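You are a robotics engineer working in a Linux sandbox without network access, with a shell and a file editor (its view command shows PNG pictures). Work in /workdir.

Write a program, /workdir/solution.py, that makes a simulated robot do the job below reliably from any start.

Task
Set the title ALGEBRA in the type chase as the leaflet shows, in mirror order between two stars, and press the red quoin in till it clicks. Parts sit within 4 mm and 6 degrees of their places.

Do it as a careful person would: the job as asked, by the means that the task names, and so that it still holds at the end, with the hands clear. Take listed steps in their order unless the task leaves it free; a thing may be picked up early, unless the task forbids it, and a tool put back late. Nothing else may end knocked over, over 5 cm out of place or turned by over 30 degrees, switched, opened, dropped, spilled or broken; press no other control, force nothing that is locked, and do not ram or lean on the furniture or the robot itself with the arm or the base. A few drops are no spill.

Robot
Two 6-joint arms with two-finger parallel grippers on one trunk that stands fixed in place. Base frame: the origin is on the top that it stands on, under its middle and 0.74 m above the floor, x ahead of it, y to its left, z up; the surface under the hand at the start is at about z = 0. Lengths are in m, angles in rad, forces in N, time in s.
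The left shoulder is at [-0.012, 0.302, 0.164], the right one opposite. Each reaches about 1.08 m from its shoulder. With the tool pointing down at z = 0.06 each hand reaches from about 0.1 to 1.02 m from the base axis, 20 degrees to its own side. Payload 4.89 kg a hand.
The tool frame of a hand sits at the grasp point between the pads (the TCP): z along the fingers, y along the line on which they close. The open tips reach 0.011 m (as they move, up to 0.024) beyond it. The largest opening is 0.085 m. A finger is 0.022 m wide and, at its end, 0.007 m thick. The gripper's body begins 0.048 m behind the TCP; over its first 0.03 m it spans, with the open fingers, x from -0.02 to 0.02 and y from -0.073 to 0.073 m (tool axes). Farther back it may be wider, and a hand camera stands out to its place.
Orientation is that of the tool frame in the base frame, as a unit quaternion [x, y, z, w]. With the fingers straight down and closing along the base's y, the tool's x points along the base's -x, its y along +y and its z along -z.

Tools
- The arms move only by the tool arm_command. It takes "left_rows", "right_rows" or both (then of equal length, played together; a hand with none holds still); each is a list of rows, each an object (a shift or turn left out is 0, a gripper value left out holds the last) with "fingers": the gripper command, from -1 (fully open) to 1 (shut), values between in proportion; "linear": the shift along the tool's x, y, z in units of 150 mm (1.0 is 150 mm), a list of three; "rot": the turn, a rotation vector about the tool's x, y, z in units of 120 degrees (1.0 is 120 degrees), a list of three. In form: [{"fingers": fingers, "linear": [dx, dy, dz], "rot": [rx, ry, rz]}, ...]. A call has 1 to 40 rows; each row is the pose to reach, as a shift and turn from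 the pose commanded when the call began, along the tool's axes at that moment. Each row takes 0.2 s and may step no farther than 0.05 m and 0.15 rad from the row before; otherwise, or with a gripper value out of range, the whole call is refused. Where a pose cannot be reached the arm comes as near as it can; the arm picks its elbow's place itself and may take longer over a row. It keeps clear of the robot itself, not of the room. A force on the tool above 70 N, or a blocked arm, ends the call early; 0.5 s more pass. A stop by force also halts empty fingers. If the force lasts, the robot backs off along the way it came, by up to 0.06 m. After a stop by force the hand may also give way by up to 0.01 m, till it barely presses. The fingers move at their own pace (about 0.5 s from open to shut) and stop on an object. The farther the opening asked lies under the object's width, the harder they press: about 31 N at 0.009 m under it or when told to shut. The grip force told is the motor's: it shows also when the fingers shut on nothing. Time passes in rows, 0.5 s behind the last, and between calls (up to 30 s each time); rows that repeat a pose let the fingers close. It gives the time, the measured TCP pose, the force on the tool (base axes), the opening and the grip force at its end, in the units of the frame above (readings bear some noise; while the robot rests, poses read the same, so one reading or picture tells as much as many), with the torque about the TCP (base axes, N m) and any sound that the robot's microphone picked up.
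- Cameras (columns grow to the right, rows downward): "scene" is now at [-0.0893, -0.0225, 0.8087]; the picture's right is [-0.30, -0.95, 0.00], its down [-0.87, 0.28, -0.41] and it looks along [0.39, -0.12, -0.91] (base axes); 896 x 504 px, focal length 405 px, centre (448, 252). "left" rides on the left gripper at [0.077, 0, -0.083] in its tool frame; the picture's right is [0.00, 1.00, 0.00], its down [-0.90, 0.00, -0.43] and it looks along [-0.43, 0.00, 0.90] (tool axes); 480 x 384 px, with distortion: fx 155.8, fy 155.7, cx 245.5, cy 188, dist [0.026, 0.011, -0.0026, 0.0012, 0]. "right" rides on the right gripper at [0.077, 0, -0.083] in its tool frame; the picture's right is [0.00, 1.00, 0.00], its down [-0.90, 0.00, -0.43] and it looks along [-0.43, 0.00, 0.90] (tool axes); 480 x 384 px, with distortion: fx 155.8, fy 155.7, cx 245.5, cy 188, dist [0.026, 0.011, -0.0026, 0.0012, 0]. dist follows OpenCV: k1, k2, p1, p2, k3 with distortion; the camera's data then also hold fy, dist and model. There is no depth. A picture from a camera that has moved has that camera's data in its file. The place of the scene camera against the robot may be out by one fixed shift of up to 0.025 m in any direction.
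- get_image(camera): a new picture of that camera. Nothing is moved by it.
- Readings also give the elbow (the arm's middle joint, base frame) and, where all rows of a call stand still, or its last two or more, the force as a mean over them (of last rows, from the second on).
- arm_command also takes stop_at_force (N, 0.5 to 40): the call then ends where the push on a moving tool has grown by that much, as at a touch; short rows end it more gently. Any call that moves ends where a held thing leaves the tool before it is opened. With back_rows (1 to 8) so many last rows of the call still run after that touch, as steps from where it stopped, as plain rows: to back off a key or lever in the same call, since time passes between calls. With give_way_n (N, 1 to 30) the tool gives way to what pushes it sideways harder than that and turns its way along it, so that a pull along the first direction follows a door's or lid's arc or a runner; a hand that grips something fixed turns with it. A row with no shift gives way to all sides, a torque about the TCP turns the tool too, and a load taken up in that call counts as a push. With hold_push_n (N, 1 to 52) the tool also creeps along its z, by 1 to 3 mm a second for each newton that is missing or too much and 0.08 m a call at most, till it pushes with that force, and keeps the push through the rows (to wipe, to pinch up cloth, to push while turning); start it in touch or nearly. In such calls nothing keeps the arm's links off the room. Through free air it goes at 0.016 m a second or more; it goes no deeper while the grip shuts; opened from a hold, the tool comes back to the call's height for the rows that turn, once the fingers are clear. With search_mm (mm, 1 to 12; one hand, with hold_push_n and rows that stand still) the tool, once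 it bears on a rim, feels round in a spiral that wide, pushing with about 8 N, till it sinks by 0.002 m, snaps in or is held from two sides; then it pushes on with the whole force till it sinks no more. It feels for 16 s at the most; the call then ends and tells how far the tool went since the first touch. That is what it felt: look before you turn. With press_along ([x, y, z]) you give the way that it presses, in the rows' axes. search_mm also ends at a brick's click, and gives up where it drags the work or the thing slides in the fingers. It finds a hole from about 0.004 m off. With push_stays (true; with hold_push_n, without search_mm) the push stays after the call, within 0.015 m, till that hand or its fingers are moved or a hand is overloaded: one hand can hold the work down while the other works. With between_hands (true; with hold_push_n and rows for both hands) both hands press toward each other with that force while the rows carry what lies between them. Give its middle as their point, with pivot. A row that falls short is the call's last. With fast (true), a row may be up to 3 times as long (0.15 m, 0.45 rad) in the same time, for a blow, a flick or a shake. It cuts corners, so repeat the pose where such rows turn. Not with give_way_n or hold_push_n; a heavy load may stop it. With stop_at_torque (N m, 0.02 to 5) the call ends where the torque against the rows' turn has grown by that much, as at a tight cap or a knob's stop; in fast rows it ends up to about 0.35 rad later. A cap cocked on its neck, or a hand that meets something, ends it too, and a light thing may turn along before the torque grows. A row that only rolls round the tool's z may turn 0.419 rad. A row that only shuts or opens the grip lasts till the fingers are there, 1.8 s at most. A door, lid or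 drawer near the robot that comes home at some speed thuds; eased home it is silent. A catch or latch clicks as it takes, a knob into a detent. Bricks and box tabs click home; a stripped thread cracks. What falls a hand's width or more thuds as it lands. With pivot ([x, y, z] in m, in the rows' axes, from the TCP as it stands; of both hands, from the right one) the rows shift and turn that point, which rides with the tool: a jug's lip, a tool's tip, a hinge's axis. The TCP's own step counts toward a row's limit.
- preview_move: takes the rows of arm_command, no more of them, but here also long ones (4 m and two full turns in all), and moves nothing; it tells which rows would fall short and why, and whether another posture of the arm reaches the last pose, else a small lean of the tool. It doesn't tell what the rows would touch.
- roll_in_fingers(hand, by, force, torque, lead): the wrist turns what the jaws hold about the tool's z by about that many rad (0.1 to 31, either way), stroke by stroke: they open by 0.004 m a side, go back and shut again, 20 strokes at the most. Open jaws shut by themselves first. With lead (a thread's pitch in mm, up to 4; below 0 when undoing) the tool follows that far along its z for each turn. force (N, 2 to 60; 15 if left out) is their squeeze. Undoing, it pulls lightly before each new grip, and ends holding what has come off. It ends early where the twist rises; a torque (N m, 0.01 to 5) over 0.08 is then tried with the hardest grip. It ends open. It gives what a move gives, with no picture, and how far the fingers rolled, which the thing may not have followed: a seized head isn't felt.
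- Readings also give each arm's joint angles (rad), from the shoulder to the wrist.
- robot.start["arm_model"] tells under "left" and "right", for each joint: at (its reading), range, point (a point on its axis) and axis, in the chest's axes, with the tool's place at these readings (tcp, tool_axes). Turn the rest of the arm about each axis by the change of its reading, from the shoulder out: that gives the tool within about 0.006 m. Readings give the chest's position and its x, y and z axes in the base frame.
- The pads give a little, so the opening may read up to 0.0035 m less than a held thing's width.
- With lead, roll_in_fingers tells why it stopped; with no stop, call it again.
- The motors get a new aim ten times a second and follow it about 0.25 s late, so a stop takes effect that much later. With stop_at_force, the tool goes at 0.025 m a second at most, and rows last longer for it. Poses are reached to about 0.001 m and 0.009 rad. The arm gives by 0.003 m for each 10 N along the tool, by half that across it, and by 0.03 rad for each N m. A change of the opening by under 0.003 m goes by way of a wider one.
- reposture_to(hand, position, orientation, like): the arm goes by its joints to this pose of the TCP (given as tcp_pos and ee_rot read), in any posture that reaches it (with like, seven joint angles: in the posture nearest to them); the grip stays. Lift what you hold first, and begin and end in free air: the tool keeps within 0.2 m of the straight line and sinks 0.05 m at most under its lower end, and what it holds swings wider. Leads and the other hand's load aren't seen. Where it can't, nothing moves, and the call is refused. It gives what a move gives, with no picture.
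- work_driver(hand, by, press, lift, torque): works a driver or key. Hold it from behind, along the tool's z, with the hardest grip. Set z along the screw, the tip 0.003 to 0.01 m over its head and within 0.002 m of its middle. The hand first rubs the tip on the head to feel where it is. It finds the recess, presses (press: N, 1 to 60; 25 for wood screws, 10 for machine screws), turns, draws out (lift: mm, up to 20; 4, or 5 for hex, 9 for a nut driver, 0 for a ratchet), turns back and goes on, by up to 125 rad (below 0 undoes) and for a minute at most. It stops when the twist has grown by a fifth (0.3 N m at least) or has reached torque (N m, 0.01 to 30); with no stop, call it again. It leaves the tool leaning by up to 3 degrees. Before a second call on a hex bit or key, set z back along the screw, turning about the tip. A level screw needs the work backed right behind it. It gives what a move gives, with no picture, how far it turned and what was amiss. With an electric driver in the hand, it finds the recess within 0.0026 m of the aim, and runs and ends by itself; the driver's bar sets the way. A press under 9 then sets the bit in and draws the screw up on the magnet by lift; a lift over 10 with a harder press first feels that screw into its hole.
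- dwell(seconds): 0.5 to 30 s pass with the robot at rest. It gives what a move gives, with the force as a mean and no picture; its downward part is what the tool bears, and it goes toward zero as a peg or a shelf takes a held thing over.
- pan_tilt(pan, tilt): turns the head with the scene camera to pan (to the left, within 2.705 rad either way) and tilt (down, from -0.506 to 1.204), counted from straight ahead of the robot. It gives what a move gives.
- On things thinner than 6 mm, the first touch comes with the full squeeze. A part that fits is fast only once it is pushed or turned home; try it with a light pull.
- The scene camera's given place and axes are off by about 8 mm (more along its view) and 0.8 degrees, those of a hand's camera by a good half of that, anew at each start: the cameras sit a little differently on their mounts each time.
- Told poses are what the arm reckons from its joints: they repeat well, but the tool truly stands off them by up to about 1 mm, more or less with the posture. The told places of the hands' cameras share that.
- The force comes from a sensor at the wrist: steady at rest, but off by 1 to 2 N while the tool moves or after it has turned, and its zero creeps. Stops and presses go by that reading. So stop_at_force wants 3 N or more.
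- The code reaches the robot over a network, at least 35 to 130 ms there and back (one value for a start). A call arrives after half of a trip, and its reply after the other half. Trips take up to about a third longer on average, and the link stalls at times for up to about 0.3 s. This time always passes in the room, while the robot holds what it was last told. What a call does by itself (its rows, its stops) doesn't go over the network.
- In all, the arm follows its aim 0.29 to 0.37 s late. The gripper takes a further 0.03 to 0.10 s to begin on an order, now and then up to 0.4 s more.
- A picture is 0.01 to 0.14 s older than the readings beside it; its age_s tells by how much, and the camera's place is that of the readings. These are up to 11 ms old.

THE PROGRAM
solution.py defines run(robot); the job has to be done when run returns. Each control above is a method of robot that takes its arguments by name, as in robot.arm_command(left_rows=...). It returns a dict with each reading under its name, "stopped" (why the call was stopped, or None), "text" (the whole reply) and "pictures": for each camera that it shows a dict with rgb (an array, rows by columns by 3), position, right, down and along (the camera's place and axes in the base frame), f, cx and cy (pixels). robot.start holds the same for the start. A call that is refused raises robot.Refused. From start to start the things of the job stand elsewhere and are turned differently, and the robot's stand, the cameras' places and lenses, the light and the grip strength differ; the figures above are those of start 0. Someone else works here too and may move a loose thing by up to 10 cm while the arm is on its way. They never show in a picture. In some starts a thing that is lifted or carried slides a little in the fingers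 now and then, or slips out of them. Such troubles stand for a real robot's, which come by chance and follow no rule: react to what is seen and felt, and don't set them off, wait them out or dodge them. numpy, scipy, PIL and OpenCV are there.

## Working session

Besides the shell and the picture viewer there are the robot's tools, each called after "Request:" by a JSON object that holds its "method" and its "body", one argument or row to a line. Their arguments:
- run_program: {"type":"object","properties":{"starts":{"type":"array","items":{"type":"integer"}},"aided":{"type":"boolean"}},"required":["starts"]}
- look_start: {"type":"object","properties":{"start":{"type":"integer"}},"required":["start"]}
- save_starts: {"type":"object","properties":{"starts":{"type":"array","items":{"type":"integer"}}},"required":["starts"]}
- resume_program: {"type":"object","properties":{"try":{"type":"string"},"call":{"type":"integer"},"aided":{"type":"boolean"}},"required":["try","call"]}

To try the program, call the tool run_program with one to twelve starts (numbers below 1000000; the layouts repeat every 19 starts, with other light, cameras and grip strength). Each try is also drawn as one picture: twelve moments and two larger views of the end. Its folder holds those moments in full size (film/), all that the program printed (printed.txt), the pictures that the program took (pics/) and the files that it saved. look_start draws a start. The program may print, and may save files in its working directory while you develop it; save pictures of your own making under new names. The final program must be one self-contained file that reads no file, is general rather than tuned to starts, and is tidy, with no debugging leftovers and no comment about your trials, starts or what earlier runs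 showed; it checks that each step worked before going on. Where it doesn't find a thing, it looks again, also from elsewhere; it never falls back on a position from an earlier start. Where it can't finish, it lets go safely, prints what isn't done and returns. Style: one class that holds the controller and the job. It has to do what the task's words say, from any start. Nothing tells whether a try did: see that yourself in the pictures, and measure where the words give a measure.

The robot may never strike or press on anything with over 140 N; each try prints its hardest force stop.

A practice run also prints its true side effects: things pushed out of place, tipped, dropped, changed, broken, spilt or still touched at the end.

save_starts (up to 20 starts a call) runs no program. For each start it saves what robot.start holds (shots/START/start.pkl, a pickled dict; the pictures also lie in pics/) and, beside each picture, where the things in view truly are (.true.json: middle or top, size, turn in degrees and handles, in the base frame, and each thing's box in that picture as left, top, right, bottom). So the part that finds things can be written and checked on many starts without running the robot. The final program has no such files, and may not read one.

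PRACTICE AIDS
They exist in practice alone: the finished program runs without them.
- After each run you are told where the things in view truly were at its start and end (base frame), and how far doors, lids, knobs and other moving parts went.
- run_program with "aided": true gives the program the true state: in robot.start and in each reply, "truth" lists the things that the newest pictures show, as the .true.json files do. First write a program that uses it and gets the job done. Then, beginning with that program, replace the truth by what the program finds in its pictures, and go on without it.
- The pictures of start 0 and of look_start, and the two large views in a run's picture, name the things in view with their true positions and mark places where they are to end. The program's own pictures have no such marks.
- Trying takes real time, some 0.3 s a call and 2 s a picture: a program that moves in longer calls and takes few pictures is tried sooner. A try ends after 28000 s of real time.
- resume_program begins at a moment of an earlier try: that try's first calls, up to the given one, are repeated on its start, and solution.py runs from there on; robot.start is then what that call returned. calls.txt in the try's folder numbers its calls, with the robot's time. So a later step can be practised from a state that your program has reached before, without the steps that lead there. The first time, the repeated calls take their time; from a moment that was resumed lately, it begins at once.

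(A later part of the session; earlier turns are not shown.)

```bash
cd /workdir && sed -n 1,420p solution.py
```

```text
"""Set ALGEBRA between two stars in the type chase and press the quoin home.

Lengths are in mm and angles in rad. A pose is (position, rotation matrix) and a frame is
(x, y, angle). In the frames of the board and the chase, u runs to the robot's right and v away
from it. A part is a box on a level surface; an upright sort has x along its width and y towards
the top of its letter, and a lying one whose face has been found has x out of that face.
"""
from copy import deepcopy
from functools import cache
from itertools import islice, product
from types import SimpleNamespace

import cv2
import numpy as np
from numpy.lib.stride_tricks import sliding_window_view
from scipy.ndimage import binary_erosion, map_coordinates
from scipy.optimize import least_squares
from scipy.spatial.transform import Rotation

STAR, QUOIN = "*", "Q"
LINE = "*ARBEGLA*Q"  # from the robot's left to its right, as on the leaflet
SPARES = "FP"
BODY, SORT_HEIGHT, QUOIN_HEIGHT, QUOIN_STEM = 21.1, 23.0, 34.0, 18.0
WIDTH = {STAR: 12.4, "A": 18.0, "R": 17.0, "B": 16.4, "E": 15.5, "G": 19.2, "L": 14.3,
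         "F": 14.0, "P": 15.0, QUOIN: 13.9}
# Shapes: three sizes, and at which end (1 or -1) of the longest the quoin has its red head.
FALLEN_SHAPES = [(23, BODY, 13, 0), (23, BODY, 16, 0), (23, BODY, 19, 0), (23, 13, BODY, 0),
                 (23, 17, BODY, 0), (BODY, 13, 23, 0), (BODY, 17, 23, 0)]
QUOIN_SHAPES = [(WIDTH[QUOIN], BODY, QUOIN_HEIGHT, 1), (BODY, WIDTH[QUOIN], QUOIN_HEIGHT, -1),
                (QUOIN_HEIGHT, BODY, WIDTH[QUOIN], 1), (QUOIN_HEIGHT, WIDTH[QUOIN], BODY, 1)]
# The mirrored letters as they show on the faces: outlines and holes in tenths of a mm.
GLYPHS = {
    STAR: ["0,53 10,24 37,37 24,10 53,0 24,-10 37,-37 10,-24 0,-53 -10,-24 -37,-37 -24,-10 -53,0 "
           "-24,10 -37,37 -10,24"],
    "A": ["-18,85 -64,-58 -79,-73 -79,-85 -14,-85 -12,-74 -24,-62 -14,-31 34,-31 46,-62 32,-72 "
          "33,-85 79,-85 79,-73 66,-62 18,85", "10,40 29,-10 -8,-10"],
    "R": ["73,85 -8,85 -32,77 -46,65 -52,48 -52,23 -30,-15 -56,-62 -73,-73 -73,-84 -26,-84 12,-17 "
          "22,-19 22,-62 6,-72 6,-84 73,-84 73,-74 58,-63 58,64 73,74",
          "22,66 22,5 -4,7 -16,30 -12,55 4,66"],
    "B": ["70,85 -22,85 -44,76 -59,58 -60,34 -46,8 -64,-8 -72,-32 -68,-54 -48,-79 -20,-86 71,-86 "
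          "71,-74 54,-63 54,63 70,74", "14,-6 14,-66 -16,-64 -28,-50 -26,-18 -12,-6",
          "13,66 13,14 -8,18 -18,34 -16,56 -2,66"],
    "E": ["-57,85 -57,39 -43,41 -34,65 10,65 10,14 -14,12 -26,28 -37,28 -37,-26 -26,-26 -16,-10 "
          "10,-10 10,-66 -42,-64 -52,-35 -67,-35 -63,-85 67,-85 67,-74 50,-62 50,62 67,74 67,85"],
    "G": ["-64,76 -64,34 -51,34 -40,61 4,66 20,60 36,38 40,-14 28,-50 14,-62 -26,-65 -28,-26 "
          "-11,-17 -11,-6 -85,-6 -85,-16 -70,-30 -68,-72 -38,-84 16,-86 40,-78 64,-62 84,-26 86,8 "
          "80,36 62,62 40,78 8,86 -26,84"],
    "L": ["-7,85 -7,74 10,63 10,-66 -37,-64 -49,-32 -64,-32 -60,-85 63,-85 63,-75 46,-61 46,62 "
          "63,74 63,85"],
    "F": ["-61,85 -61,38 -47,40 -38,65 6,65 6,8 -14,6 -26,24 -37,24 -37,-33 -25,-33 -13,-16 6,-16 "
          "6,-62 -15,-74 -15,-85 62,-85 62,-74 45,-61 45,62 62,74 62,85"],
    "P": ["64,85 -15,85 -48,73 -63,48 -64,22 -58,4 -34,-17 8,-22 8,-64 -14,-72 -14,-84 63,-84 "
          "63,-74 47,-61 47,63 64,74", "8,66 8,-1 -15,3 -24,29 -20,55 -4,66"],
}

# Rectangles (u from, u to, v from, v to) of the chase and the board, and heights over the table.
CHASE, SLOT = (-101.5, 101.5, -39.7, 39.7), (-79.6, 79.6, -10.9, 10.9)
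LABEL, RED_MARK = (-45.4, 45.4, -33.8, -20.1), (83.7, 96.4, -11.4, 11.4)
BOARD, TRAYS = (-340, 340, -150, 150), [(-315, -135, -82, 62), (135, 315, -82, 62)]
LEAFLET, LEAFLET_ZONE = (-218, 218, -4, 200), (-330, 330, 160, 400)  # in its own and the board's frame
LEAFLET_SLOPE, LEAFLET_Z = 2, 275
WORK_AREA = (-480, 480, -230, 250)
ROOM = (-685, 750, -600, 385)  # the arms stay within it, clear of the walls
BOARD_Z, TRAY_Z, RIM_Z, SLOT_Z, CHASE_Z = 12, 16, 22, 20, 30
LINE_Z = SLOT_Z + SORT_HEIGHT
CLEAR_Z = 62  # nothing on the board reaches this high

SIDE = {"left": 1, "right": -1}
SHOULDER_Z, UPPER_ARM, FOREARM, WRIST_LINK, ARM_OFFSET = 164, 425, 392, 100, 134
TIP, FINGER_WIDTH, WRIST = 24, 22, 242  # WRIST is how far the wrist lies behind the TCP
CAMERA = np.array([77.0, 0.0, -83.0])
OPEN, SHUT, GRIP_DEPTH = 35, 0, 10.5
MARGIN = 2.5  # the fingers keep this far from things
HOVER = 44  # the hand takes a last look at a part from this far behind its grip
# Grips (turn, lean, shift, spare) from which a lying part can be set down with its x up.
UPENDING_GRIPS = [(turn, lean, 2.5, spare) for spare in (7, 4)
                  for turn, lean in ((2, -0.6), (2, -0.7), (0, 0.95))]
DOWN = np.diag([-1.0, 1.0, -1.0])
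UP = np.array([0.0, 0.0, 1.0])

FACE_STEP, FACE_HALF, FACE_TURNS = 0.8, 16, np.arange(30) * np.pi / 15
CORNERS = np.array(list(product((-1, 1), repeat=3)))
EDGES = np.array([(i, j) for i in range(8) for j in range(i) if CORNERS[i] @ CORNERS[j] == 1])
NORMALS = np.vstack([np.eye(3), -np.eye(3)])
EDGE_FACES = (CORNERS[EDGES].mean(1) @ NORMALS.T > 0.9).astype(int)
FACE_MIDDLES = (NORMALS @ CORNERS.T > 0) / 4


def wrap(angle, period=2 * np.pi):
    return (angle + period / 2) % period - period / 2


def rotation(vector):
    return Rotation.from_rotvec(vector).as_matrix()


def yawed(angle):
    return rotation([0, 0, angle])


def pitched(angle):
    return rotation([0, angle, 0])


def heading(angle):
    return np.array([np.cos(angle), np.sin(angle), 0.0])


def level(angle):
    """The two axes of a level plane that is turned by the angle."""
    return yawed(angle).T[:2]


def grid(rows, columns):
    return np.stack(np.meshgrid(rows, columns, indexing="ij"), -1)


def at_height(xy, z):
    return np.concatenate([xy, np.full(xy.shape[:-1] + (1,), float(z))], -1)


def to_world(frame, uv, z):
    return at_height(np.asarray(uv) @ yawed(frame[2])[:2, :2].T + frame[:2], z)


def to_frame(frame, points):
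    return (points[..., :2] - frame[:2]) @ yawed(frame[2])[:2, :2]


def inside(uv, rectangle, margin=0):
    u0, u1, v0, v1 = rectangle
    u, v = uv[..., 0], uv[..., 1]
    return (u > u0 - margin) & (u < u1 + margin) & (v > v0 - margin) & (v < v1 + margin)


def blur(image, sigma):
    return cv2.GaussianBlur(image, (0, 0), sigma)


def project(view, points):
    """The pixels at which points show in a view."""
    q = (points - view.position) @ view.axes.T
    x, y = np.moveaxis(q[..., :2] / np.maximum(q[..., 2:], 1e-3), -1, 0)
    k1, k2, p1, p2, k3 = view.distortion
    r = np.minimum(x * x + y * y, 5)
    gain = 1 + r * (k1 + r * (k2 + r * k3))
    bent = [x * gain + 2 * p1 * x * y + p2 * (r + 2 * x * x),
            y * gain + 2 * p2 * x * y + p1 * (r + 2 * y * y)]
    return np.stack(bent, -1) * view.focal + view.centre


def sample(image, pixels, order=1):
    return map_coordinates(image, [pixels[..., 1], pixels[..., 0]], order=order, mode="nearest")


def sample_colours(image, pixels):
    flat = pixels.reshape(len(pixels), -1, 2).astype(np.float32)
    colours = cv2.remap(image, flat, None, cv2.INTER_LINEAR, borderMode=cv2.BORDER_REPLICATE)
    return colours.reshape(*pixels.shape[:-1], 3)


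def shade(view):
    return np.log(view.rgb[..., :2].mean(-1, dtype=float) + 25)


def paleness(rgb):
    return rgb[..., 2] / (rgb[..., 0] + 20)


def remounted(view, mount):
    """The view with its camera shifted and turned on its mount."""
    return SimpleNamespace(**{**vars(view), "position": view.position + mount[:3] @ view.axes,
                              "axes": rotation(mount[3:]).T @ view.axes})


def visible(view, points):
    """Which points lie in the picture and are not hidden by the camera's own fingers."""
    pixels = project(view, points)
    seen = ((pixels > 3) & (pixels < 2 * view.centre - 12)).all(-1)
    seen &= (points - view.position) @ view.axes[2] > 0
    if view.tool is None:
        return seen
    tcp, axes = view.tool
    eye, rays = (view.position - tcp) @ axes, (points - view.position) @ axes
    share = (eye[0] - FINGER_WIDTH / 2 - 2) / np.maximum(-rays[..., 0], 1e-6)
    y, z = np.moveaxis(eye[1:] + share[..., None] * rays[..., 1:], -1, 0)
    between = (abs(y) < view.gap / 2 - 3) & (z > -20)
    return seen & ((share > 1) | (z > view.reach + 3) | between)


def without_shading(values, basis, noise=0.0):
    values = values - basis @ (basis.T @ values)
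    return values / np.sqrt(values @ values + len(values) * noise ** 2)


def face_model(kind):
    """Turned templates of a face for searching, and a fine one for fitting."""
    image = np.zeros((401, 401), np.float32)
    outlines = [np.array([p.split(",") for p in line.split()], np.int32) for line in GLYPHS[kind]]
    cv2.fillPoly(image, [outline + 200 for outline in outlines], 1)
    half = (WIDTH[kind] / 2 - 0.8, BODY / 2 - 1.0)
    steps = np.arange(-FACE_HALF, FACE_HALF + 1) * FACE_STEP
    xy = np.array([grid(steps, steps).reshape(-1, 2) @ yawed(a)[:2, :2] for a in FACE_TURNS])
    masks = (abs(xy) < half).all(-1).astype(np.float32)
    turned = sample(blur(image, 7), 10 * xy + 200)
    turned = masks * (turned - (turned * masks).sum(1, keepdims=True) / masks.sum(1, keepdims=True))
    turned /= np.linalg.norm(turned, axis=1, keepdims=True)
    xy = grid(*[np.arange(-18, 19) * 0.6] * 2).reshape(-1, 2)
    xy = xy[(abs(xy) < half).all(-1)]
    powers = [xy[:, 0] ** i * xy[:, 1] ** j for i in range(3) for j in range(3 - i)]
    basis = np.linalg.qr(np.array(powers).T)[0]
    fine = without_shading(sample(blur(image, 5.5), 10 * xy + 200), basis)
    return SimpleNamespace(turned=turned.T, masks=masks.T, xy=xy, basis=basis, fine=fine)


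def box_scores(view, image, base, boxes):
    """How well boxes (x, y, yaw, lift over the base, shape) fit the edges in the image.

    The image holds the colour sought, the brightness and the hue. Of the quoin only the head
    counts, which has no face towards the stem.
    """
    cos, sin, size, lift = np.cos(boxes[:, 2:3]), np.sin(boxes[:, 2:3]), boxes[:, 4:7], abs(boxes[:, 3])
    offset = (size == QUOIN_HEIGHT) * boxes[:, 7:] * QUOIN_STEM / 2
    middle, half = np.c_[boxes[:, :2], base + lift + size[:, 2] / 2], size / 2 - abs(offset)
    x, y, z = np.moveaxis(CORNERS * half[:, None] + offset[:, None], -1, 0)
    corners = project(view, middle[:, None] + np.stack([cos * x - sin * y, sin * x + cos * y, z], -1))
    x, y, z = np.hsplit(view.position - middle, 3)
    eye = np.c_[cos * x + sin * y, cos * y - sin * x, z] - offset
    facing = (eye @ NORMALS.T > np.tile(half, 2)) & (offset @ NORMALS.T >= 0)
    faces_seen, on_top = facing @ EDGE_FACES.T, facing[:, 2:3] * EDGE_FACES[:, 2]
    start, end = corners[:, EDGES[:, 0]], corners[:, EDGES[:, 1]]
    length = np.linalg.norm(end - start, axis=-1) + 1e-6
    middles = FACE_MIDDLES @ corners
    inner = np.where(on_top[..., None], middles[:, 2:3], (EDGE_FACES * facing[:, None]) @ middles)
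    out = (end - start)[..., ::-1] * [1, -1] / length[..., None]
    out *= np.sign((out * (start - inner) + 1e-6).sum(-1, keepdims=True))
    on = start[:, :, None] + (end - start)[:, :, None] * np.linspace(0.1, 0.9, 5)[:, None]
    step = sample_colours(image, on - out[:, :, None]) - sample_colours(image, on + out[:, :, None])
    colour, brightness, hue = np.moveaxis(np.tanh(step).mean(2), -1, 0)
    outline = faces_seen == 1
    gain = colour * (0.4 * outline + 0.5 * on_top) + 0.2 * (abs(brightness) + abs(hue)) * (faces_seen > 0)
    return (length * gain).sum(1) / (length * outline).sum(1).mean() - 0.006 * lift


def fit_box(views, xy, shapes, base, reach):
    """The brass or red part near xy that fits the views best, with its score in each of them."""
    red, images = shapes[0][3] != 0, []
    for view in views:
        r, g, b = np.moveaxis(blur(view.rgb, 0.7), -1, 0)
        colour = np.maximum(r - 1.45 * g, 0) / (r + 60) if red else (1.5 * g - 0.5 * r - b) / (g + b + 100)
        brightness, hue = np.log(r + g + 50), np.log((g + 20) / (r + 20))
        images.append(np.dstack([colour / 0.08, brightness / 0.15, hue / 0.05]))

    def scores(boxes):
        return np.array([box_scores(view, image, base, boxes) for view, image in zip(views, images)])

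    shifts = np.arange(-reach, reach + 0.1, 2.0)
    boxes = np.array([(xy[0] + x, xy[1] + y, turn * np.pi / 12, 0, *shape)
                      for x, y, turn, shape in product(shifts, shifts, range(12 + 12 * red), shapes)])
    random = np.random.default_rng(0)
    for spread in (1, 1, 0.5, 0.25, 0.12):
        boxes = np.repeat(boxes[np.argsort(-scores(boxes).sum(0))[:12]], 40, 0)
        boxes[1:, :4] += random.normal(size=(len(boxes) - 1, 4)) * [1, 1, 0.12, 2] * spread
    final = scores(boxes)
    best = final.sum(0).argmax()
    box = boxes[best]
    return final[:, best], make_part(QUOIN if red else None, box[:3], box[4:7], base + abs(box[3]), box[7])


def match_plan(picture_at, plan, half, around, reach, turns, step):
    """The frame in which a plan (rectangles with their tones) best fits a picture from above."""
    uv = grid(np.arange(-half[0], half[0] + 1, step), np.arange(-half[1], half[1] + 1, step))
    drawing = np.zeros(uv.shape[:2], np.float32)
    for rectangle, tone in plan:
        drawing[inside(uv, rectangle)] = tone
    uv = grid(*[np.arange(-h - reach, h + reach + 1, step) for h in half])
    best = (-1, None)
    for turn in turns:
        frame = np.r_[around[:2], turn]
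        picture = picture_at(to_world(frame, uv, 0)[..., :2]).astype(np.float32)
        _, score, _, (j, i) = cv2.minMaxLoc(cv2.matchTemplate(picture, drawing, cv2.TM_CCOEFF_NORMED))
        if score > best[0]:
            best = (score, np.r_[to_world(frame, np.array([i, j]) * step - reach, 0)[:2], turn])
    return best


def chase_edges(view, frame, reach):
    """Rays to the edges of the chase's top, label and red mark, with the u or v they should hit."""
    r, g, _ = np.moveaxis(np.log(blur(view.rgb, 0.5) + 40), -1, 0)
    eye, offsets, rows = to_frame(frame, view.position), np.arange(-reach, reach + 0.01, 0.1), []
    for shape, (rectangle, image) in enumerate(((CHASE, -r - g), (LABEL, r + g), (RED_MARK, 2 * (r - g)))):
        for side, place in enumerate(rectangle):
            axis, out = side // 2, side % 2 * 2 - 1
            if rectangle is CHASE and out * (eye[axis] - place) > 0:
                continue
            low, high = rectangle[2 - 2 * axis:4 - 2 * axis]
            uv = grid(np.linspace(low + 2, high - 2, max(5, int((high - low) / 4))), place + out * offsets)
            points = to_world(frame, uv if axis else uv[..., ::-1], CHASE_Z)
            profile = sample(image, project(view, points), order=3)
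            drop = profile[:, :-8] - profile[:, 8:]
            best = drop.argmax(1)
            good = (best > 0) & (best < drop.shape[1] - 1) & (drop.max(1) > 0.16)
            for i in np.flatnonzero(good & visible(view, points).all(1)):
                ray = view.axes @ (points[i, best[i] + 4] - view.position)
                rows.append([*ray, axis, place, out, shape])
    return np.array(rows).reshape(-1, 7)


def edge_errors(view, edges, frame, swell):
    """How far the edges miss the chase in this frame; blur swells each shape a little."""
    rays = edges[:, :3] @ view.axes
    uv = to_frame(frame, view.position + rays * (CHASE_Z - view.position[2]) / rays[:, 2:])
    across = np.where(edges[:, 3] > 0, uv[:, 1], uv[:, 0])
    return across - edges[:, 4] - edges[:, 5] * swell[edges[:, 6].astype(int)]


@cache
def hand_spheres(gap):
    """The hand as spheres (x, y, z, radius) in its tool frame."""
    outline = [*product((-5.5, 0, 5.5), (0, 3.5, 7), [TIP]), *product((-11, 11), (0, 7), range(TIP, -13, -3))]
    fingers = [(x, side * (gap / 2 + y), z, 0) for (x, y, z), side in product(outline, (-1, 1))]
    knuckles = [(x, side * (gap / 2 + y), z, 12) for x, (y, z), side in
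                product((-8, 8), ((8, -26), (16, -42)), (-1, 1))]
    palm = [(0, y, -68, 22) for y in (-52, -26, 0, 26, 52)]
    wrist = [(0, 0, -120, 45), (0, 0, -170, 45), (0, 0, -WRIST, 65)]
    return np.array(fingers + knuckles + palm + wrist + [(*CAMERA, 20), (50, 0, -95, 18)])


def backed(pose, by):
    """The pose drawn back along the fingers."""
    return pose[0] - by * pose[1][:, 2], pose[1]


def make_part(kind, frame, size, base, head=0):
    """A part as first seen: a sort's kind is known only if it stands upright."""
    upright = head > 0 and size[2] == QUOIN_HEIGHT if kind == QUOIN else kind is not None
    return SimpleNamespace(kind=kind, frame=np.array(frame, float), size=np.array(size, float), base=base,
                           head=head, upright=upright, faced=kind == QUOIN, views=[])


def upright_size(kind):
    return WIDTH[kind], BODY, QUOIN_HEIGHT if kind == QUOIN else SORT_HEIGHT


def shows_face(part):
    return part.upright and part.kind != QUOIN


def middle_of(part):
    return np.r_[part.frame[:2], part.base + part.size[2] / 2]


def distance(part, xy):
    return np.linalg.norm(part.frame[:2] - xy)


def top_of(part):
    return np.r_[part.frame[:2], part.base + part.size[2]]


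class Typesetter:
    """Moves the arms, keeps track of what the cameras have found, and sets the line part by part."""

    def __init__(self, robot):
        self.robot, self.state = robot, robot.start
        chest = 1000 * np.array(robot.start["chest position"])
        self.base = {hand: (chest + 1000 * np.array(robot.start["arm_model"][hand]["point"][0]))[:2]
                     for hand in SIDE}
        self.hand = "left"  # the hand at work; the other one is parked
        self.mount = {hand: np.zeros(6) for hand in SIDE}
        self.white = {}
        self.faces = {kind: face_model(kind) for kind in GLYPHS}
        self.chase = self.board = self.leaflet = self.load = None
        self.loose, self.seated = [], []
        self.blanks = []  # places where a search or a grip came to nothing
        self.last_held = None  # where a part was last reached for or held
        self.setbacks = 0  # since the line last grew; each one varies the next attempt
        self.random = np.random.default_rng(0)
        self.homes = {}  # the spare sorts as they were first seen
        self.drops = 0

    # ---- The arms and the room

    def pose(self, hand=None):
        hand = hand or self.hand
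        return (1000 * np.array(self.state[hand + "_tcp_pos"]),
                Rotation.from_quat(self.state[hand + "_ee_rot"]).as_matrix())

    def gap(self):
        return 1000 * self.state[self.hand + "_finger_gap"]

    def arm_plane(self, hand, wrist):
        """The bearing of the plane in which the arm bends, and the wrist's reach along it."""
        x, y = wrist[:2] - self.base[hand]
        reach = np.sqrt(max(x * x + y * y - ARM_OFFSET ** 2, 1))
        return np.arctan2(y, x) + SIDE[hand] * np.arctan2(ARM_OFFSET, reach), reach

    def posture(self, hand, pose):
        """The wrist's position, and the pitch, tilt and roll of its three joints."""
        wrist = pose[0] - WRIST * pose[1][:, 2]
        turn = yawed(-self.arm_plane(hand, wrist)[0]) @ pose[1] @ DOWN
        return np.r_[wrist, Rotation.from_matrix(turn).as_euler("YXZ")]

    def pose_of(self, hand, posture):
        turn = Rotation.from_euler("YXZ", posture[3:]).as_matrix()
        axes = yawed(self.arm_plane(hand, posture)[0]) @ turn @ DOWN
        return posture[:3] + WRIST * axes[:, 2], axes

    def spheres(self, hand, pose):
        """The middles and radii of spheres round the elbow (two), the wrist (three) and the hand."""
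        posture = self.posture(hand, pose)
        bearing, reach = self.arm_plane(hand, posture)
        joint = np.array([reach, 0, posture[2] - SHOULDER_Z]) - WRIST_LINK * pitched(posture[3])[:, 0]
        span = np.linalg.norm(joint)
        cosine = (UPPER_ARM ** 2 + span ** 2 - FOREARM ** 2) / (2 * UPPER_ARM * span)
        elbow = pitched(-np.arccos(np.clip(cosine, -1, 1))) @ joint * UPPER_ARM / span
        inward = np.array([0, -SIDE[hand] * ARM_OFFSET, 0])
        arm = np.array([elbow, elbow + inward, (elbow + 2 * joint) / 3, joint, joint + inward])
        arm = arm @ yawed(bearing).T + np.r_[self.base[hand], SHOULDER_Z]
        tool = hand_spheres(OPEN)
```

Request:
{"method": "run_program", "body": {
  "starts": [7600,8553,9504,11405,13306,15207,17108,19009,20910,22811,26615,28516]
}}

```text
start 7600: the program ran to its end; ended at 565 s after 371 calls; force stops 0; side effects: none; picture: runs/027_start7600/film.png
truly, at the start (base frame, m): star ornament middle [0.36, -0.124, 0.024], turned 112.0 degrees; brass a letter middle [0.405, -0.296, 0.024], turned -60.0 degrees; brass r letter middle [0.2, -0.23, 0.024], turned -127.0 degrees; brass b letter middle [0.163, -0.087, 0.024], turned -23.0 degrees; brass g letter middle [0.423, 0.145, 0.024], turned 27.0 degrees; brass l letter middle [0.206, 0.244, 0.024], turned -51.0 degrees; brass a letter middle [0.303, 0.136, 0.028], turned -151.0 degrees; star ornament middle [0.194, 0.069, 0.024], turned 37.0 degrees; quoin middle [0.289, -0.314, 0.033], turned 148.0 degrees; leaflet middle [0.579, -0.087, 0.133], turned -88.0 degrees; brass p letter middle [0.331, -0.247, 0.028], turned -92.0 degrees; yellow duster middle [0.464, -0.743, 0.024], its own corners [[0.371, -0.715,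 0.007], [0.405, -0.765, 0.006], [0.515, -0.821, 0.006], [0.47, -0.642, 0.016]], 25% lying open; brass f letter middle [0.263, 0.093, 0.028], turned -90.0 degrees; rag tray middle [0.337, -0.732, 0.007], turned -90.0 degrees
truly, at the end (base frame, m): star ornament middle [0.287, -0.003, 0.032], turned -90.0 degrees; brass a letter middle [0.287, -0.019, 0.032], turned -90.0 degrees; brass r letter middle [0.287, -0.036, 0.032], turned -90.0 degrees; brass b letter middle [0.287, -0.053, 0.032], turned -90.0 degrees; brass e letter middle [0.287, -0.069, 0.032], turned -90.0 degrees; brass g letter middle [0.286, -0.086, 0.032], turned -90.0 degrees; brass l letter middle [0.286, -0.103, 0.032], turned -90.0 degrees; brass a letter middle [0.286, -0.119, 0.032], turned -90.0 degrees; star ornament middle [0.286, -0.134, 0.032], turned -90.0 degrees; quoin middle [0.287, -0.15, 0.037], turned -90.0 degrees; brass p letter middle [0.331, -0.247, 0.028], turned -92.0 degrees; yellow duster middle [0.464, -0.743, 0.024], its own corners [[0.371, -0.715, 0.007], [0.405, -0.765, 0.006], [0.515, -0.821, 0.006], [0.47, -0.642, 0.016]], 25% lying open
The line is set and the quoin has clicked.

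start 8553: the program ran to its end; ended at 3629 s after 2834 calls; force stops 3, the hardest at 70 N; side effects: none; picture: runs/027_start8553/film.png
truly, at the start (base frame, m): star ornament middle [0.339, -0.282, 0.024], turned 95.0 degrees; brass a letter middle [0.172, -0.034, 0.024], turned 18.0 degrees; brass r letter middle [0.34, -0.097, 0.024], turned -88.0 degrees; brass b letter middle [0.324, 0.003, 0.024], turned -108.0 degrees; brass e letter middle [0.13, -0.069, 0.024], turned -40.0 degrees; brass g letter middle [0.26, 0.351, 0.012], turned -14.0 degrees; brass l letter middle [0.312, 0.33, 0.007], turned 75.0 degrees; brass a letter middle [0.116, 0.2, 0.024], turned -29.0 degrees; star ornament middle [0.157, 0.069, 0.024], turned -30.0 degrees; quoin middle [0.242, -0.245, 0.033], turned -17.0 degrees; leaflet middle [0.527, -0.084, 0.133], turned -90.0 degrees; brass p letter middle [0.281, -0.197, 0.028], turned -92.0 degrees; brass f letter middle [0.213, 0.143, 0.028], turned -90.0 degrees; cream work board middle [0.257, -0.027, 0.011], turned -90.0 degrees
truly, at the end (base frame, m): star ornament middle [0.237, 0.047, 0.032], turned -90.0 degrees; brass a letter middle [0.237, 0.031, 0.032], turned -90.0 degrees; brass r letter middle [0.169, 0.052, 0.024], turned -112.0 degrees; brass b letter middle [0.324, 0.003, 0.024], turned -108.0 degrees; brass e letter middle [0.13, -0.069, 0.024], turned -40.0 degrees; brass g letter middle [0.26, 0.351, 0.012], turned -14.0 degrees; brass l letter middle [0.349, 0.253, 0.019], turned 163.0 degrees; brass a letter middle [0.116, 0.2, 0.024], turned -29.0 degrees; star ornament middle [0.157, 0.069, 0.024], turned -30.0 degrees; quoin middle [0.242, -0.245, 0.033], turned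 -17.0 degrees; yellow duster middle [0.413, -0.693, 0.024], its own corners [[0.32, -0.665, 0.007], [0.354, -0.715, 0.006], [0.465, -0.772, 0.006], [0.42, -0.592, 0.016]], 25% lying open; brass p letter middle [0.281, -0.197, 0.028], turned -92.0 degrees; rag tray middle [0.287, -0.682, 0.007], turned -90.0 degrees
Not done: still to be set: R B E G L A * Q

start 9504: the program ran to its end; ended at 789 s after 518 calls; force stops 0; side effects: none; picture: runs/027_start9504/film.png
truly, at the start (base frame, m): star ornament middle [0.351, -0.006, 0.024], turned 108.0 degrees; brass a letter middle [0.336, -0.311, 0.024], turned 0.0 degrees; brass r letter middle [0.196, -0.111, 0.024], turned 126.0 degrees; brass b letter middle [0.185, 0.39, 0.008], turned 166.0 degrees; brass e letter middle [0.182, -0.17, 0.024], turned 89.0 degrees; brass g letter middle [0.195, 0.307, 0.024], turned -16.0 degrees; brass l letter middle [0.351, -0.085, 0.024], turned 42.0 degrees; brass a letter middle [0.43, 0.139, 0.024], turned 31.0 degrees; star ornament middle [0.19, 0.082, 0.024], turned 142.0 degrees; quoin middle [0.263, -0.202, 0.033], turned -90.0 degrees; leaflet middle [0.586, -0.001, 0.133], turned -93.0 degrees; brass f letter middle [0.263, 0.193, 0.028], turned -90.0 degrees; cream work board middle [0.307, 0.023, 0.011], turned -90.0 degrees; type chase middle [0.287, 0.023, 0.021], turned -90.0 degrees; brass p letter middle [0.331, -0.147, 0.028], turned -92.0 degrees
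truly, at the end (base frame, m): star ornament middle [0.287, -0.034, 0.032], turned -90.0 degrees; brass a letter middle [0.287, -0.019, 0.032], turned -90.0 degrees; brass r letter middle [0.287, 0.064, 0.032], turned -90.0 degrees; brass b letter middle [0.287, 0.047, 0.032], turned -90.0 degrees; brass e letter middle [0.287, 0.032, 0.032], turned -90.0 degrees; brass g letter middle [0.287, 0.014, 0.032], turned -90.0 degrees; brass l letter middle [0.287, -0.002, 0.032], turned -90.0 degrees; brass a letter middle [0.287, 0.082, 0.032], turned -90.0 degrees; star ornament middle [0.287, 0.097, 0.032], turned -90.0 degrees; quoin middle [0.287, -0.05, 0.037], turned -89.0 degrees; yellow duster middle [0.464, -0.643, 0.024], its own corners [[0.371, -0.615, 0.007], [0.405, -0.665, 0.006], [0.515, -0.721, 0.006], [0.47, -0.542, 0.016]], 25% lying open; rag tray middle [0.337, -0.632, 0.007], turned -90.0 degrees; blue paste cloth middle [0.232, -0.62, 0.027], its own corners [[0.294, -0.62, 0.015], [0.252, -0.696, 0.006], [0.301, -0.654, 0.006], [0.192, -0.529, 0.001]], 20% lying open
The line is set and the quoin has clicked.
Times that a part slipped out of the fingers: 1

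start 11405: the program ran to its end; ended at 658 s after 445 calls; force stops 0; side effects: none; picture: runs/027_start11405/film.png
truly, at the start (base frame, m): star ornament middle [0.265, -0.093, 0.024], turned -93.0 degrees; brass a letter middle [0.219, -0.034, 0.024], turned -62.0 degrees; brass r letter middle [0.461, -0.119, 0.024], turned -60.0 degrees; brass b letter middle [0.439, -0.083, 0.024], turned -82.0 degrees; brass e letter middle [0.282, -0.4, 0.012], turned -1.0 degrees; brass g letter middle [0.472, 0.09, 0.024], turned 56.0 degrees; brass l letter middle [0.447, 0.338, 0.007], turned -121.0 degrees; brass a letter middle [0.357, 0.329, 0.012], turned 92.0 degrees; star ornament middle [0.426, 0.02, 0.024], turned -169.0 degrees; quoin middle [0.347, -0.201, 0.033], turned -4.0 degrees; leaflet middle [0.628, -0.071, 0.133], turned -91.0 degrees; brass p letter middle [0.381, -0.197, 0.028], turned -92.0 degrees; brass f letter middle [0.313, 0.143, 0.028], turned -90.0 degrees; cream work board middle [0.357, -0.027, 0.011], turned -90.0 degrees; type chase middle [0.337, -0.027, 0.021], turned -90.0 degrees
truly, at the end (base frame, m): star ornament middle [0.337, 0.047, 0.032], turned -90.0 degrees; brass a letter middle [0.337, 0.031, 0.032], turned -90.0 degrees; brass r letter middle [0.337, 0.014, 0.032], turned -90.0 degrees; brass b letter middle [0.337, -0.003, 0.032], turned -90.0 degrees; brass e letter middle [0.337, -0.019, 0.032], turned -90.0 degrees; brass g letter middle [0.337, -0.036, 0.032], turned -89.0 degrees; brass l letter middle [0.337, -0.053, 0.032], turned -89.0 degrees; brass a letter middle [0.337, -0.07, 0.032], turned -90.0 degrees; star ornament middle [0.337, -0.085, 0.032], turned -90.0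 degrees; quoin middle [0.337, -0.1, 0.037], turned -91.0 degrees; yellow duster middle [0.513, -0.693, 0.024], its own corners [[0.42, -0.665, 0.007], [0.454, -0.715, 0.006], [0.565, -0.772, 0.006], [0.52, -0.592, 0.016]], 25% lying open; brass p letter middle [0.381, -0.197, 0.028], turned -92.0 degrees; rag tray middle [0.387, -0.682, 0.007], turned -90.0 degrees; blue paste cloth middle [0.282, -0.67, 0.027], its own corners [[0.343, -0.67, 0.015], [0.302, -0.746, 0.006], [0.351, -0.704, 0.006], [0.242, -0.579, 0.001]], 20% lying open
The line is set and the quoin has clicked.

start 13306: the program ran to its end; ended at 923 s after 666 calls; force stops 0; side effects: none; picture: runs/027_start13306/film.png
truly, at the start (base frame, m): star ornament middle [0.454, -0.094, 0.024], turned 66.0 degrees; brass a letter middle [0.398, -0.255, 0.028], turned -129.0 degrees; brass r letter middle [0.37, -0.348, 0.009], turned -27.0 degrees; brass b letter middle [0.451, -0.041, 0.024], turned -177.0 degrees; brass e letter middle [0.261, -0.235, 0.024], turned -3.0 degrees; brass g letter middle [0.241, 0.152, 0.024], turned -173.0 degrees; brass l letter middle [0.451, 0.302, 0.024], turned 97.0 degrees; brass a letter middle [0.404, 0.191, 0.028], turned -99.0 degrees; star ornament middle [0.477, 0.034, 0.024], turned -3.0 degrees; quoin middle [0.313, -0.202, 0.033], turned -90.0 degrees; leaflet middle [0.643, -0.045, 0.133], turned -91.0 degrees; yellow duster middle [0.513, -0.643, 0.024], its own corners [[0.42, -0.615, 0.007], [0.454, -0.665, 0.006], [0.565, -0.722, 0.006], [0.52, -0.542, 0.016]], 25% lying open; brass p letter middle [0.381, -0.147, 0.028], turned -92.0 degrees; rag tray middle [0.387, -0.632, 0.007], turned -90.0 degrees; brass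 f letter middle [0.313, 0.193, 0.028], turned -90.0 degrees; type chase middle [0.337, 0.023, 0.021], turned -90.0 degrees
truly, at the end (base frame, m): star ornament middle [0.337, 0.097, 0.032], turned -90.0 degrees; brass a letter middle [0.337, 0.081, 0.032], turned -90.0 degrees; brass r letter middle [0.337, 0.063, 0.032], turned -90.0 degrees; brass b letter middle [0.337, 0.047, 0.032], turned -90.0 degrees; brass e letter middle [0.337, 0.031, 0.032], turned -90.0 degrees; brass g letter middle [0.337, 0.013, 0.032], turned -90.0 degrees; brass l letter middle [0.337, -0.003, 0.032], turned -90.0 degrees; brass a letter middle [0.337, -0.02, 0.032], turned -90.0 degrees; star ornament middle [0.337, -0.035, 0.032], turned -90.0 degrees; quoin middle [0.337, -0.05, 0.037], turned -90.0 degrees; yellow duster middle [0.513, -0.643, 0.024], its own corners [[0.42, -0.615, 0.007], [0.454, -0.665, 0.006], [0.565, -0.722, 0.006], [0.52, -0.542, 0.016]], 25% lying open; rag tray middle [0.387, -0.632, 0.007], turned -90.0 degrees; blue paste cloth middle [0.282, -0.62, 0.027], its own corners [[0.343, -0.62, 0.015], [0.302, -0.696, 0.006], [0.351, -0.654, 0.006], [0.242, -0.529, 0.001]], 20% lying open; brass f letter middle [0.313, 0.193, 0.028], turned -90.0 degrees; brass p letter middle [0.381, -0.147, 0.028], turned -92.0 degrees
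The line is set and the quoin has clicked.
Times that a part slipped out of the fingers: 2

start 15207: the program ran to its end; ended at 637 s after 445 calls; force stops 0; side effects: none; picture: runs/027_start15207/film.png
truly, at the start (base frame, m): star ornament middle [0.457, -0.012, 0.024], turned 137.0 degrees; brass a letter middle [0.375, 0.18, 0.028], turned 26.0 degrees; brass r letter middle [0.465, -0.138, 0.024], turned 105.0 degrees; brass b letter middle [0.35, 0.377, 0.012], turned 175.0 degrees; brass e letter middle [0.411, -0.02, 0.024], turned 53.0 degrees; brass g letter middle [0.226, 0.092, 0.024], turned -170.0 degrees; brass l letter middle [0.272, 0.379, 0.012], turned 52.0 degrees; brass a letter middle [0.47, 0.244, 0.024], turned -135.0 degrees; star ornament middle [0.242, 0.133, 0.024], turned -36.0 degrees; quoin middle [0.342, -0.196, 0.033], turned 87.0 degrees; leaflet middle [0.633, 0.045, 0.133], turned -92.0 degrees; brass p letter middle [0.381, -0.147, 0.028], turned -92.0 degrees; type chase middle [0.337, 0.023, 0.021], turned -90.0 degrees; cream work board middle [0.357, 0.023, 0.011], turned -90.0 degrees
truly, at the end (base frame, m): star ornament middle [0.337, 0.097, 0.032], turned -90.0 degrees; brass a letter middle [0.337, 0.082, 0.032], turned -90.0 degrees; brass r letter middle [0.337, 0.064, 0.032], turned -90.0 degrees; brass b letter middle [0.337, 0.047, 0.032], turned -90.0 degrees; brass e letter middle [0.337, 0.032, 0.032], turned -90.0 degrees; brass g letter middle [0.337, 0.014, 0.032], turned -90.0 degrees; brass l letter middle [0.337, -0.002, 0.032], turned -90.0 degrees; brass a letter middle [0.337, -0.019, 0.032], turned -90.0 degrees; star ornament middle [0.337, -0.034, 0.032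], turned -90.0 degrees; quoin middle [0.337, -0.05, 0.037], turned 90.0 degrees; yellow duster middle [0.514, -0.643, 0.024], its own corners [[0.421, -0.615, 0.007], [0.455, -0.665, 0.006], [0.565, -0.721, 0.006], [0.52, -0.542, 0.016]], 25% lying open; rag tray middle [0.387, -0.632, 0.007], turned -90.0 degrees; blue paste cloth middle [0.282, -0.62, 0.027], its own corners [[0.344, -0.62, 0.015], [0.302, -0.696, 0.006], [0.351, -0.654, 0.006], [0.242, -0.529, 0.001]], 20% lying open; brass f letter middle [0.313, 0.193, 0.028], turned -90.0 degrees; brass p letter middle [0.381, -0.147, 0.028], turned -92.0 degrees
The line is set and the quoin has clicked.

start 17108: the program ran to its end; ended at 547 s after 361 calls; force stops 0; side effects: none; picture: runs/027_start17108/film.png
truly, at the start (base frame, m): star ornament middle [0.47, -0.402, 0.024], turned -99.0 degrees; brass a letter middle [0.48, -0.081, 0.024], turned -125.0 degrees; brass r letter middle [0.406, -0.444, 0.009], turned 89.0 degrees; brass b letter middle [0.37, 0.252, 0.024], turned -169.0 degrees; brass e letter middle [0.415, -0.058, 0.024], turned 76.0 degrees; brass g letter middle [0.388, 0.109, 0.028], turned -158.0 degrees; brass l letter middle [0.465, -0.201, 0.024], turned -21.0 degrees; brass a letter middle [0.262, 0.249, 0.024], turned -48.0 degrees; star ornament middle [0.452, -0.039, 0.024], turned 13.0 degrees; quoin middle [0.323, -0.263, 0.033], turned -42.0 degrees; type chase middle [0.337, -0.077, 0.021], turned -90.0 degrees; brass f letter middle [0.313, 0.093, 0.028], turned -90.0 degrees; cream work board middle [0.357, -0.077, 0.011], turned -90.0 degrees; yellow duster middle [0.513, -0.743, 0.024], its own corners [[0.42, -0.715, 0.007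], [0.454, -0.765, 0.006], [0.565, -0.822, 0.006], [0.52, -0.642, 0.016]], 25% lying open; leaflet middle [0.631, -0.119, 0.133], turned -90.0 degrees; blue paste cloth middle [0.282, -0.72, 0.027], its own corners [[0.343, -0.72, 0.015], [0.302, -0.796, 0.006], [0.351, -0.754, 0.006], [0.242, -0.629, 0.001]], 20% lying open
truly, at the end (base frame, m): star ornament middle [0.337, -0.135, 0.032], turned -90.0 degrees; brass a letter middle [0.337, -0.119, 0.032], turned -90.0 degrees; brass r letter middle [0.337, -0.036, 0.032], turned -90.0 degrees; brass b letter middle [0.337, -0.053, 0.032], turned -90.0 degrees; brass e letter middle [0.337, -0.069, 0.032], turned -90.0 degrees; brass g letter middle [0.337, -0.086, 0.032], turned -90.0 degrees; brass l letter middle [0.337, -0.103, 0.032], turned -90.0 degrees; brass a letter middle [0.337, -0.019, 0.032], turned -90.0 degrees; star ornament middle [0.337, -0.003, 0.032], turned -90.0 degrees; quoin middle [0.337, -0.15, 0.037], turned -91.0 degrees; brass p letter middle [0.381, -0.247, 0.028], turned -92.0 degrees; yellow duster middle [0.513, -0.743, 0.024], its own corners [[0.42, -0.715, 0.007], [0.454, -0.765, 0.006], [0.565, -0.822, 0.006], [0.52, -0.642, 0.016]], 25% lying open
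The line is set and the quoin has clicked.

start 19009: the program ran to its end; ended at 642 s after 464 calls; force stops 0; side effects: none; picture: runs/027_start19009/film.png
truly, at the start (base frame, m): star ornament middle [0.141, -0.184, 0.024], turned 30.0 degrees; brass a letter middle [0.328, 0.071, 0.024], turned 164.0 degrees; brass r letter middle [0.297, -0.364, 0.024], turned -14.0 degrees; brass b letter middle [0.364, 0.04, 0.024], turned -158.0 degrees; brass e letter middle [0.313, -0.052, 0.024], turned 2.0 degrees; brass g letter middle [0.254, 0.199, 0.028], turned 3.0 degrees; brass l letter middle [0.126, 0.169, 0.024], turned -93.0 degrees; brass a letter middle [0.325, 0.332, 0.012], turned -15.0 degrees; star ornament middle [0.134, 0.257, 0.024], turned -80.0 degrees; quoin middle [0.213, -0.252, 0.033], turned -90.0 degrees; leaflet middle [0.534, 0.005, 0.133], turned -87.0 degrees; brass p letter middle [0.281, -0.197, 0.028], turned -92.0 degrees
truly, at the end (base frame, m): star ornament middle [0.236, -0.084, 0.032], turned -90.0 degrees; brass a letter middle [0.237, 0.032, 0.032], turned -90.0 degrees; brass r letter middle [0.237, 0.014, 0.032], turned -90.0 degrees; brass b letter middle [0.237, -0.003, 0.032], turned -90.0 degrees; brass e letter middle [0.237, -0.019, 0.032], turned -90.0 degrees; brass g letter middle [0.237, -0.036, 0.032], turned -90.0 degrees; brass l letter middle [0.237, -0.053, 0.032], turned -90.0 degrees; brass a letter middle [0.236, -0.069, 0.032], turned -90.0 degrees; star ornament middle [0.237, 0.047, 0.032], turned -90.0 degrees; quoin middle [0.237, -0.1, 0.037], turned 90.0 degrees; yellow duster middle [0.413, -0.693, 0.024], its own corners [[0.32, -0.665, 0.007], [0.354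, -0.715, 0.006], [0.465, -0.772, 0.006], [0.42, -0.592, 0.016]], 25% lying open; brass p letter middle [0.281, -0.197, 0.028], turned -92.0 degrees; rag tray middle [0.287, -0.682, 0.007], turned -90.0 degrees
The line is set and the quoin has clicked.
Times that a part slipped out of the fingers: 1

start 20910: the program ran to its end; ended at 1349 s after 1002 calls; force stops 0; side effects: none; picture: runs/027_start20910/film.png
truly, at the start (base frame, m): star ornament middle [0.199, -0.231, 0.024], turned 106.0 degrees; brass a letter middle [0.218, 0.03, 0.024], turned -179.0 degrees; brass r letter middle [0.41, 0.048, 0.024], turned 27.0 degrees; brass b letter middle [0.281, 0.299, 0.024], turned 96.0 degrees; brass e letter middle [0.38, -0.15, 0.024], turned 4.0 degrees; brass g letter middle [0.296, 0.351, 0.012], turned 176.0 degrees; brass l letter middle [0.422, 0.241, 0.024], turned -154.0 degrees; brass a letter middle [0.358, 0.335, 0.009], turned -6.0 degrees; star ornament middle [0.388, -0.067, 0.024], turned -57.0 degrees; quoin middle [0.32, -0.271, 0.033], turned -173.0 degrees; brass p letter middle [0.331, -0.197, 0.028], turned -92.0 degrees; leaflet middle [0.576, -0.012, 0.133], turned -89.0 degrees; cream work board middle [0.307, -0.027, 0.011], turned -90.0 degrees; type chase middle [0.287, -0.027, 0.021], turned -90.0 degrees
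truly, at the end (base frame, m): star ornament middle [0.287, -0.084, 0.032], turned -90.0 degrees; brass a letter middle [0.287, 0.031, 0.032], turned -90.0 degrees; brass r letter middle [0.287, 0.014, 0.032], turned -89.0 degrees; brass b letter middle [0.287, -0.003, 0.032], turned -90.0 degrees; brass e letter middle [0.287, -0.019, 0.032], turned -90.0 degrees; brass g letter middle [0.287, -0.036, 0.032], turned -90.0 degrees; brass l letter middle [0.287, -0.053, 0.032], turned -90.0 degrees; brass a letter middle [0.287, -0.069, 0.032], turned -90.0 degrees; star ornament middle [0.287, 0.047, 0.032], turned -90.0 degrees; quoin middle [0.287, -0.1, 0.037], turned 90.0 degrees; yellow duster middle [0.463, -0.693, 0.024], its own corners [[0.37, -0.665, 0.007], [0.404, -0.715, 0.006], [0.515, -0.772, 0.006], [0.47, -0.592, 0.016]], 25% lying open; brass p letter middle [0.331, -0.197, 0.028], turned -92.0 degrees; rag tray middle [0.337, -0.682, 0.007], turned -90.0 degrees; blue paste cloth middle [0.232, -0.67, 0.027], its own corners [[0.293, -0.67, 0.015], [0.252, -0.746, 0.006], [0.301, -0.704, 0.006], [0.192, -0.579, 0.001]], 20% lying open
The line is set and the quoin has clicked.
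Times that a part slipped out of the fingers: 5

start 22811: the program ran to its end; ended at 578 s after 360 calls; force stops 0; side effects: none; picture: runs/027_start22811/film.png
truly, at the start (base frame, m): star ornament middle [0.435, -0.271, 0.024], turned -126.0 degrees; brass a letter middle [0.466, -0.189, 0.024], turned -36.0 degrees; brass r letter middle [0.3, -0.312, 0.024], turned -175.0 degrees; brass b letter middle [0.468, 0.135, 0.024], turned -11.0 degrees; brass e letter middle [0.364, -0.31, 0.024], turned 63.0 degrees; brass g letter middle [0.237, 0.109, 0.024], turned -130.0 degrees; brass l letter middle [0.328, 0.38, 0.007], turned -75.0 degrees; brass a letter middle [0.458, 0.243, 0.024], turned 23.0 degrees; star ornament middle [0.365, 0.189, 0.028], turned 64.0 degrees; quoin middle [0.326, -0.154, 0.033], turned 43.0 degrees; leaflet middle [0.637, 0.06, 0.133], turned -91.0 degrees; brass f letter middle [0.313, 0.193, 0.028], turned -90.0 degrees; cream work board middle [0.357, 0.023, 0.011], turned -90.0 degrees; type chase middle [0.337, 0.023, 0.021], turned -90.0 degrees; yellow duster middle [0.513, -0.643, 0.024], its own corners [[0.42, -0.615, 0.007], [0.454, -0.665, 0.006], [0.565, -0.722, 0.006], [0.52, -0.542, 0.016]], 25% lying open; brass p letter middle [0.381, -0.147, 0.028], turned -92.0 degrees
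truly, at the end (base frame, m): star ornament middle [0.337, -0.034, 0.032], turned -90.0 degrees; brass a letter middle [0.337, -0.019, 0.032], turned -90.0 degrees; brass r letter middle [0.337, 0.064, 0.032], turned -90.0 degrees; brass b letter middle [0.337, 0.047, 0.032], turned -90.0 degrees; brass e letter middle [0.337, 0.031, 0.032], turned -90.0 degrees; brass g letter middle [0.337, 0.014, 0.032], turned -90.0 degrees; brass l letter middle [0.337, -0.003, 0.032], turned -90.0 degrees; brass a letter middle [0.337, 0.081, 0.032], turned -90.0 degrees; star ornament middle [0.337, 0.097, 0.032], turned -90.0 degrees; quoin middle [0.337, -0.05, 0.037], turned 90.0 degrees; yellow duster middle [0.513, -0.643, 0.024], its own corners [[0.42, -0.615, 0.007], [0.454, -0.665, 0.006], [0.565, -0.722, 0.006], [0.52, -0.542, 0.016]], 25% lying open; rag tray middle [0.387, -0.632, 0.007], turned -90.0 degrees; blue paste cloth middle [0.282, -0.62, 0.027], its own corners [[0.343, -0.62, 0.015], [0.302, -0.696, 0.006], [0.351, -0.654, 0.006], [0.242, -0.529, 0.001]], 20% lying open; brass f letter middle [0.313, 0.193, 0.028], turned -90.0 degrees; brass p letter middle [0.381, -0.147, 0.028], turned -92.0 degrees
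The line is set and the quoin has clicked.

start 26615: the program ran to its end; ended at 5328 s after 4197 calls; force stops 0; side effects: none; picture: runs/027_start26615/film.png
truly, at the start (base frame, m): star ornament middle [0.463, -0.117, 0.024], turned 39.0 degrees; brass a letter middle [0.26, -0.146, 0.024], turned -17.0 degrees; brass r letter middle [0.396, -0.384, 0.009], turned -95.0 degrees; brass b letter middle [0.277, 0.338, 0.008], turned 157.0 degrees; brass e letter middle [0.378, -0.261, 0.028], turned -143.0 degrees; brass g letter middle [0.474, 0.133, 0.024], turned -110.0 degrees; brass l letter middle [0.46, 0.0, 0.024], turned -130.0 degrees; brass a letter middle [0.451, 0.232, 0.024], turned 114.0 degrees; star ornament middle [0.257, 0.139, 0.024], turned -143.0 degrees; quoin middle [0.313, -0.252, 0.033], turned -90.0 degrees; leaflet middle [0.638, -0.011, 0.133], turned -88.0 degrees; type chase middle [0.337, -0.027, 0.021], turned -90.0 degrees; cream work board middle [0.357, -0.027, 0.011], turned -90.0 degrees; brass f letter middle [0.313, 0.143, 0.028], turned -90.0 degrees; brass p letter middle [0.381, -0.197, 0.028], turned -92.0 degrees
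truly, at the end (base frame, m): star ornament middle [0.337, 0.046, 0.032], turned -90.0 degrees; brass a letter middle [0.337, 0.031, 0.032], turned -90.0 degrees; brass r letter middle [0.337, 0.014, 0.032], turned -90.0 degrees; brass b letter middle [0.277, 0.338, 0.008], turned 157.0 degrees; brass e letter middle [0.378, -0.261, 0.028], turned -143.0 degrees; brass g letter middle [0.458, 0.194, 0.022], turned 97.0 degrees; brass l letter middle [0.403, -0.076, 0.024], turned -130.0 degrees; brass a letter middle [0.449, 0.226, 0.023], turned -135.0 degrees; star ornament middle [0.257, 0.139, 0.024], turned -143.0 degrees; quoin middle [0.313, -0.252, 0.033], turned -90.0 degrees; yellow duster middle [0.514, -0.693, 0.024], its own corners [[0.421, -0.665, 0.007], [0.455, -0.715, 0.006], [0.565, -0.771, 0.006], [0.52, -0.592, 0.016]], 25% lying open; brass p letter middle [0.381, -0.197, 0.028], turned -92.0 degrees; rag tray middle [0.387, -0.682, 0.007], turned -90.0 degrees; blue paste cloth middle [0.282, -0.67, 0.027], its own corners [[0.344, -0.67, 0.015], [0.302, -0.746, 0.006], [0.351, -0.704, 0.006], [0.242, -0.579, 0.001]], 20% lying open
Not done: still to be set: B E G L A * Q

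start 28516: the program ran to its end; ended at 943 s after 629 calls; force stops 0; side effects: none; picture: runs/027_start28516/film.png
truly, at the start (base frame, m): star ornament middle [0.265, -0.027, 0.024], turned -138.0 degrees; brass a letter middle [0.243, -0.073, 0.024], turned 140.0 degrees; brass r letter middle [0.256, -0.145, 0.024], turned -48.0 degrees; brass b letter middle [0.252, 0.044, 0.024], turned -149.0 degrees; brass e letter middle [0.456, -0.259, 0.024], turned 82.0 degrees; brass g letter middle [0.379, 0.389, 0.01], turned 46.0 degrees; brass l letter middle [0.217, 0.174, 0.024], turned 81.0 degrees; brass a letter middle [0.22, 0.23, 0.024], turned 130.0 degrees; star ornament middle [0.457, -0.011, 0.024], turned 12.0 degrees; quoin middle [0.308, -0.169, 0.033], turned 0.0 degrees; leaflet middle [0.629, 0.066, 0.133], turned -92.0 degrees; brass p letter middle [0.381, -0.147, 0.028], turned -92.0 degrees; cream work board middle [0.357, 0.023, 0.011], turned -90.0 degrees; type chase middle [0.337, 0.023, 0.021], turned -90.0 degrees; brass f letter middle [0.313, 0.193, 0.028], turned -90.0 degrees
truly, at the end (base frame, m): star ornament middle [0.337, 0.097, 0.032], turned -90.0 degrees; brass a letter middle [0.337, 0.081, 0.032], turned -90.0 degrees; brass r letter middle [0.337, 0.064, 0.032], turned -90.0 degrees; brass b letter middle [0.337, 0.047, 0.032], turned -90.0 degrees; brass e letter middle [0.337, 0.031, 0.032], turned -90.0 degrees; brass g letter middle [0.337, 0.014, 0.032], turned -90.0 degrees; brass l letter middle [0.337, -0.003, 0.032], turned -90.0 degrees; brass a letter middle [0.337, -0.019, 0.032], turned -90.0 degrees; star ornament middle [0.337, -0.034, 0.032], turned -89.0 degrees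; quoin middle [0.337, -0.05, 0.037], turned -90.0 degrees; yellow duster middle [0.513, -0.643, 0.024], its own corners [[0.42, -0.615, 0.007], [0.454, -0.665, 0.006], [0.565, -0.722, 0.006], [0.52, -0.542, 0.016]], 25% lying open; rag tray middle [0.387, -0.632, 0.007], turned -90.0 degrees; blue paste cloth middle [0.282, -0.62, 0.027], its own corners [[0.343, -0.62, 0.015], [0.302, -0.696, 0.006], [0.351, -0.654, 0.006], [0.242, -0.529, 0.001]], 20% lying open; brass f letter middle [0.313, 0.193, 0.028], turned -90.0 degrees; brass p letter middle [0.381, -0.147, 0.028], turned -92.0 degrees
The line is set and the quoin has clicked.
Times that a part slipped out of the fingers: 3
```

```bash
cd /workdir && ls runs | tail -15 && cat runs/027_start8553/printed.txt | tail -5; cat runs/027_start26615/printed.txt | tail; ls runs/027_start8553/pics | wc -l; ls runs/027_start26615/pics | wc -l; df -h . | tail -1; nproc
```

```text
025_start4
025_start8
026_start10
027_start11405
027_start13306
027_start15207
027_start17108
027_start19009
027_start20910
027_start22811
027_start26615
027_start28516
027_start7600
027_start8553
027_start9504
Not done: still to be set: R B E G L A * Q
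Not done: still to be set: B E G L A * Q
1664
2542
/dev/vda        252G  7.1G   75G   9% /
2
```

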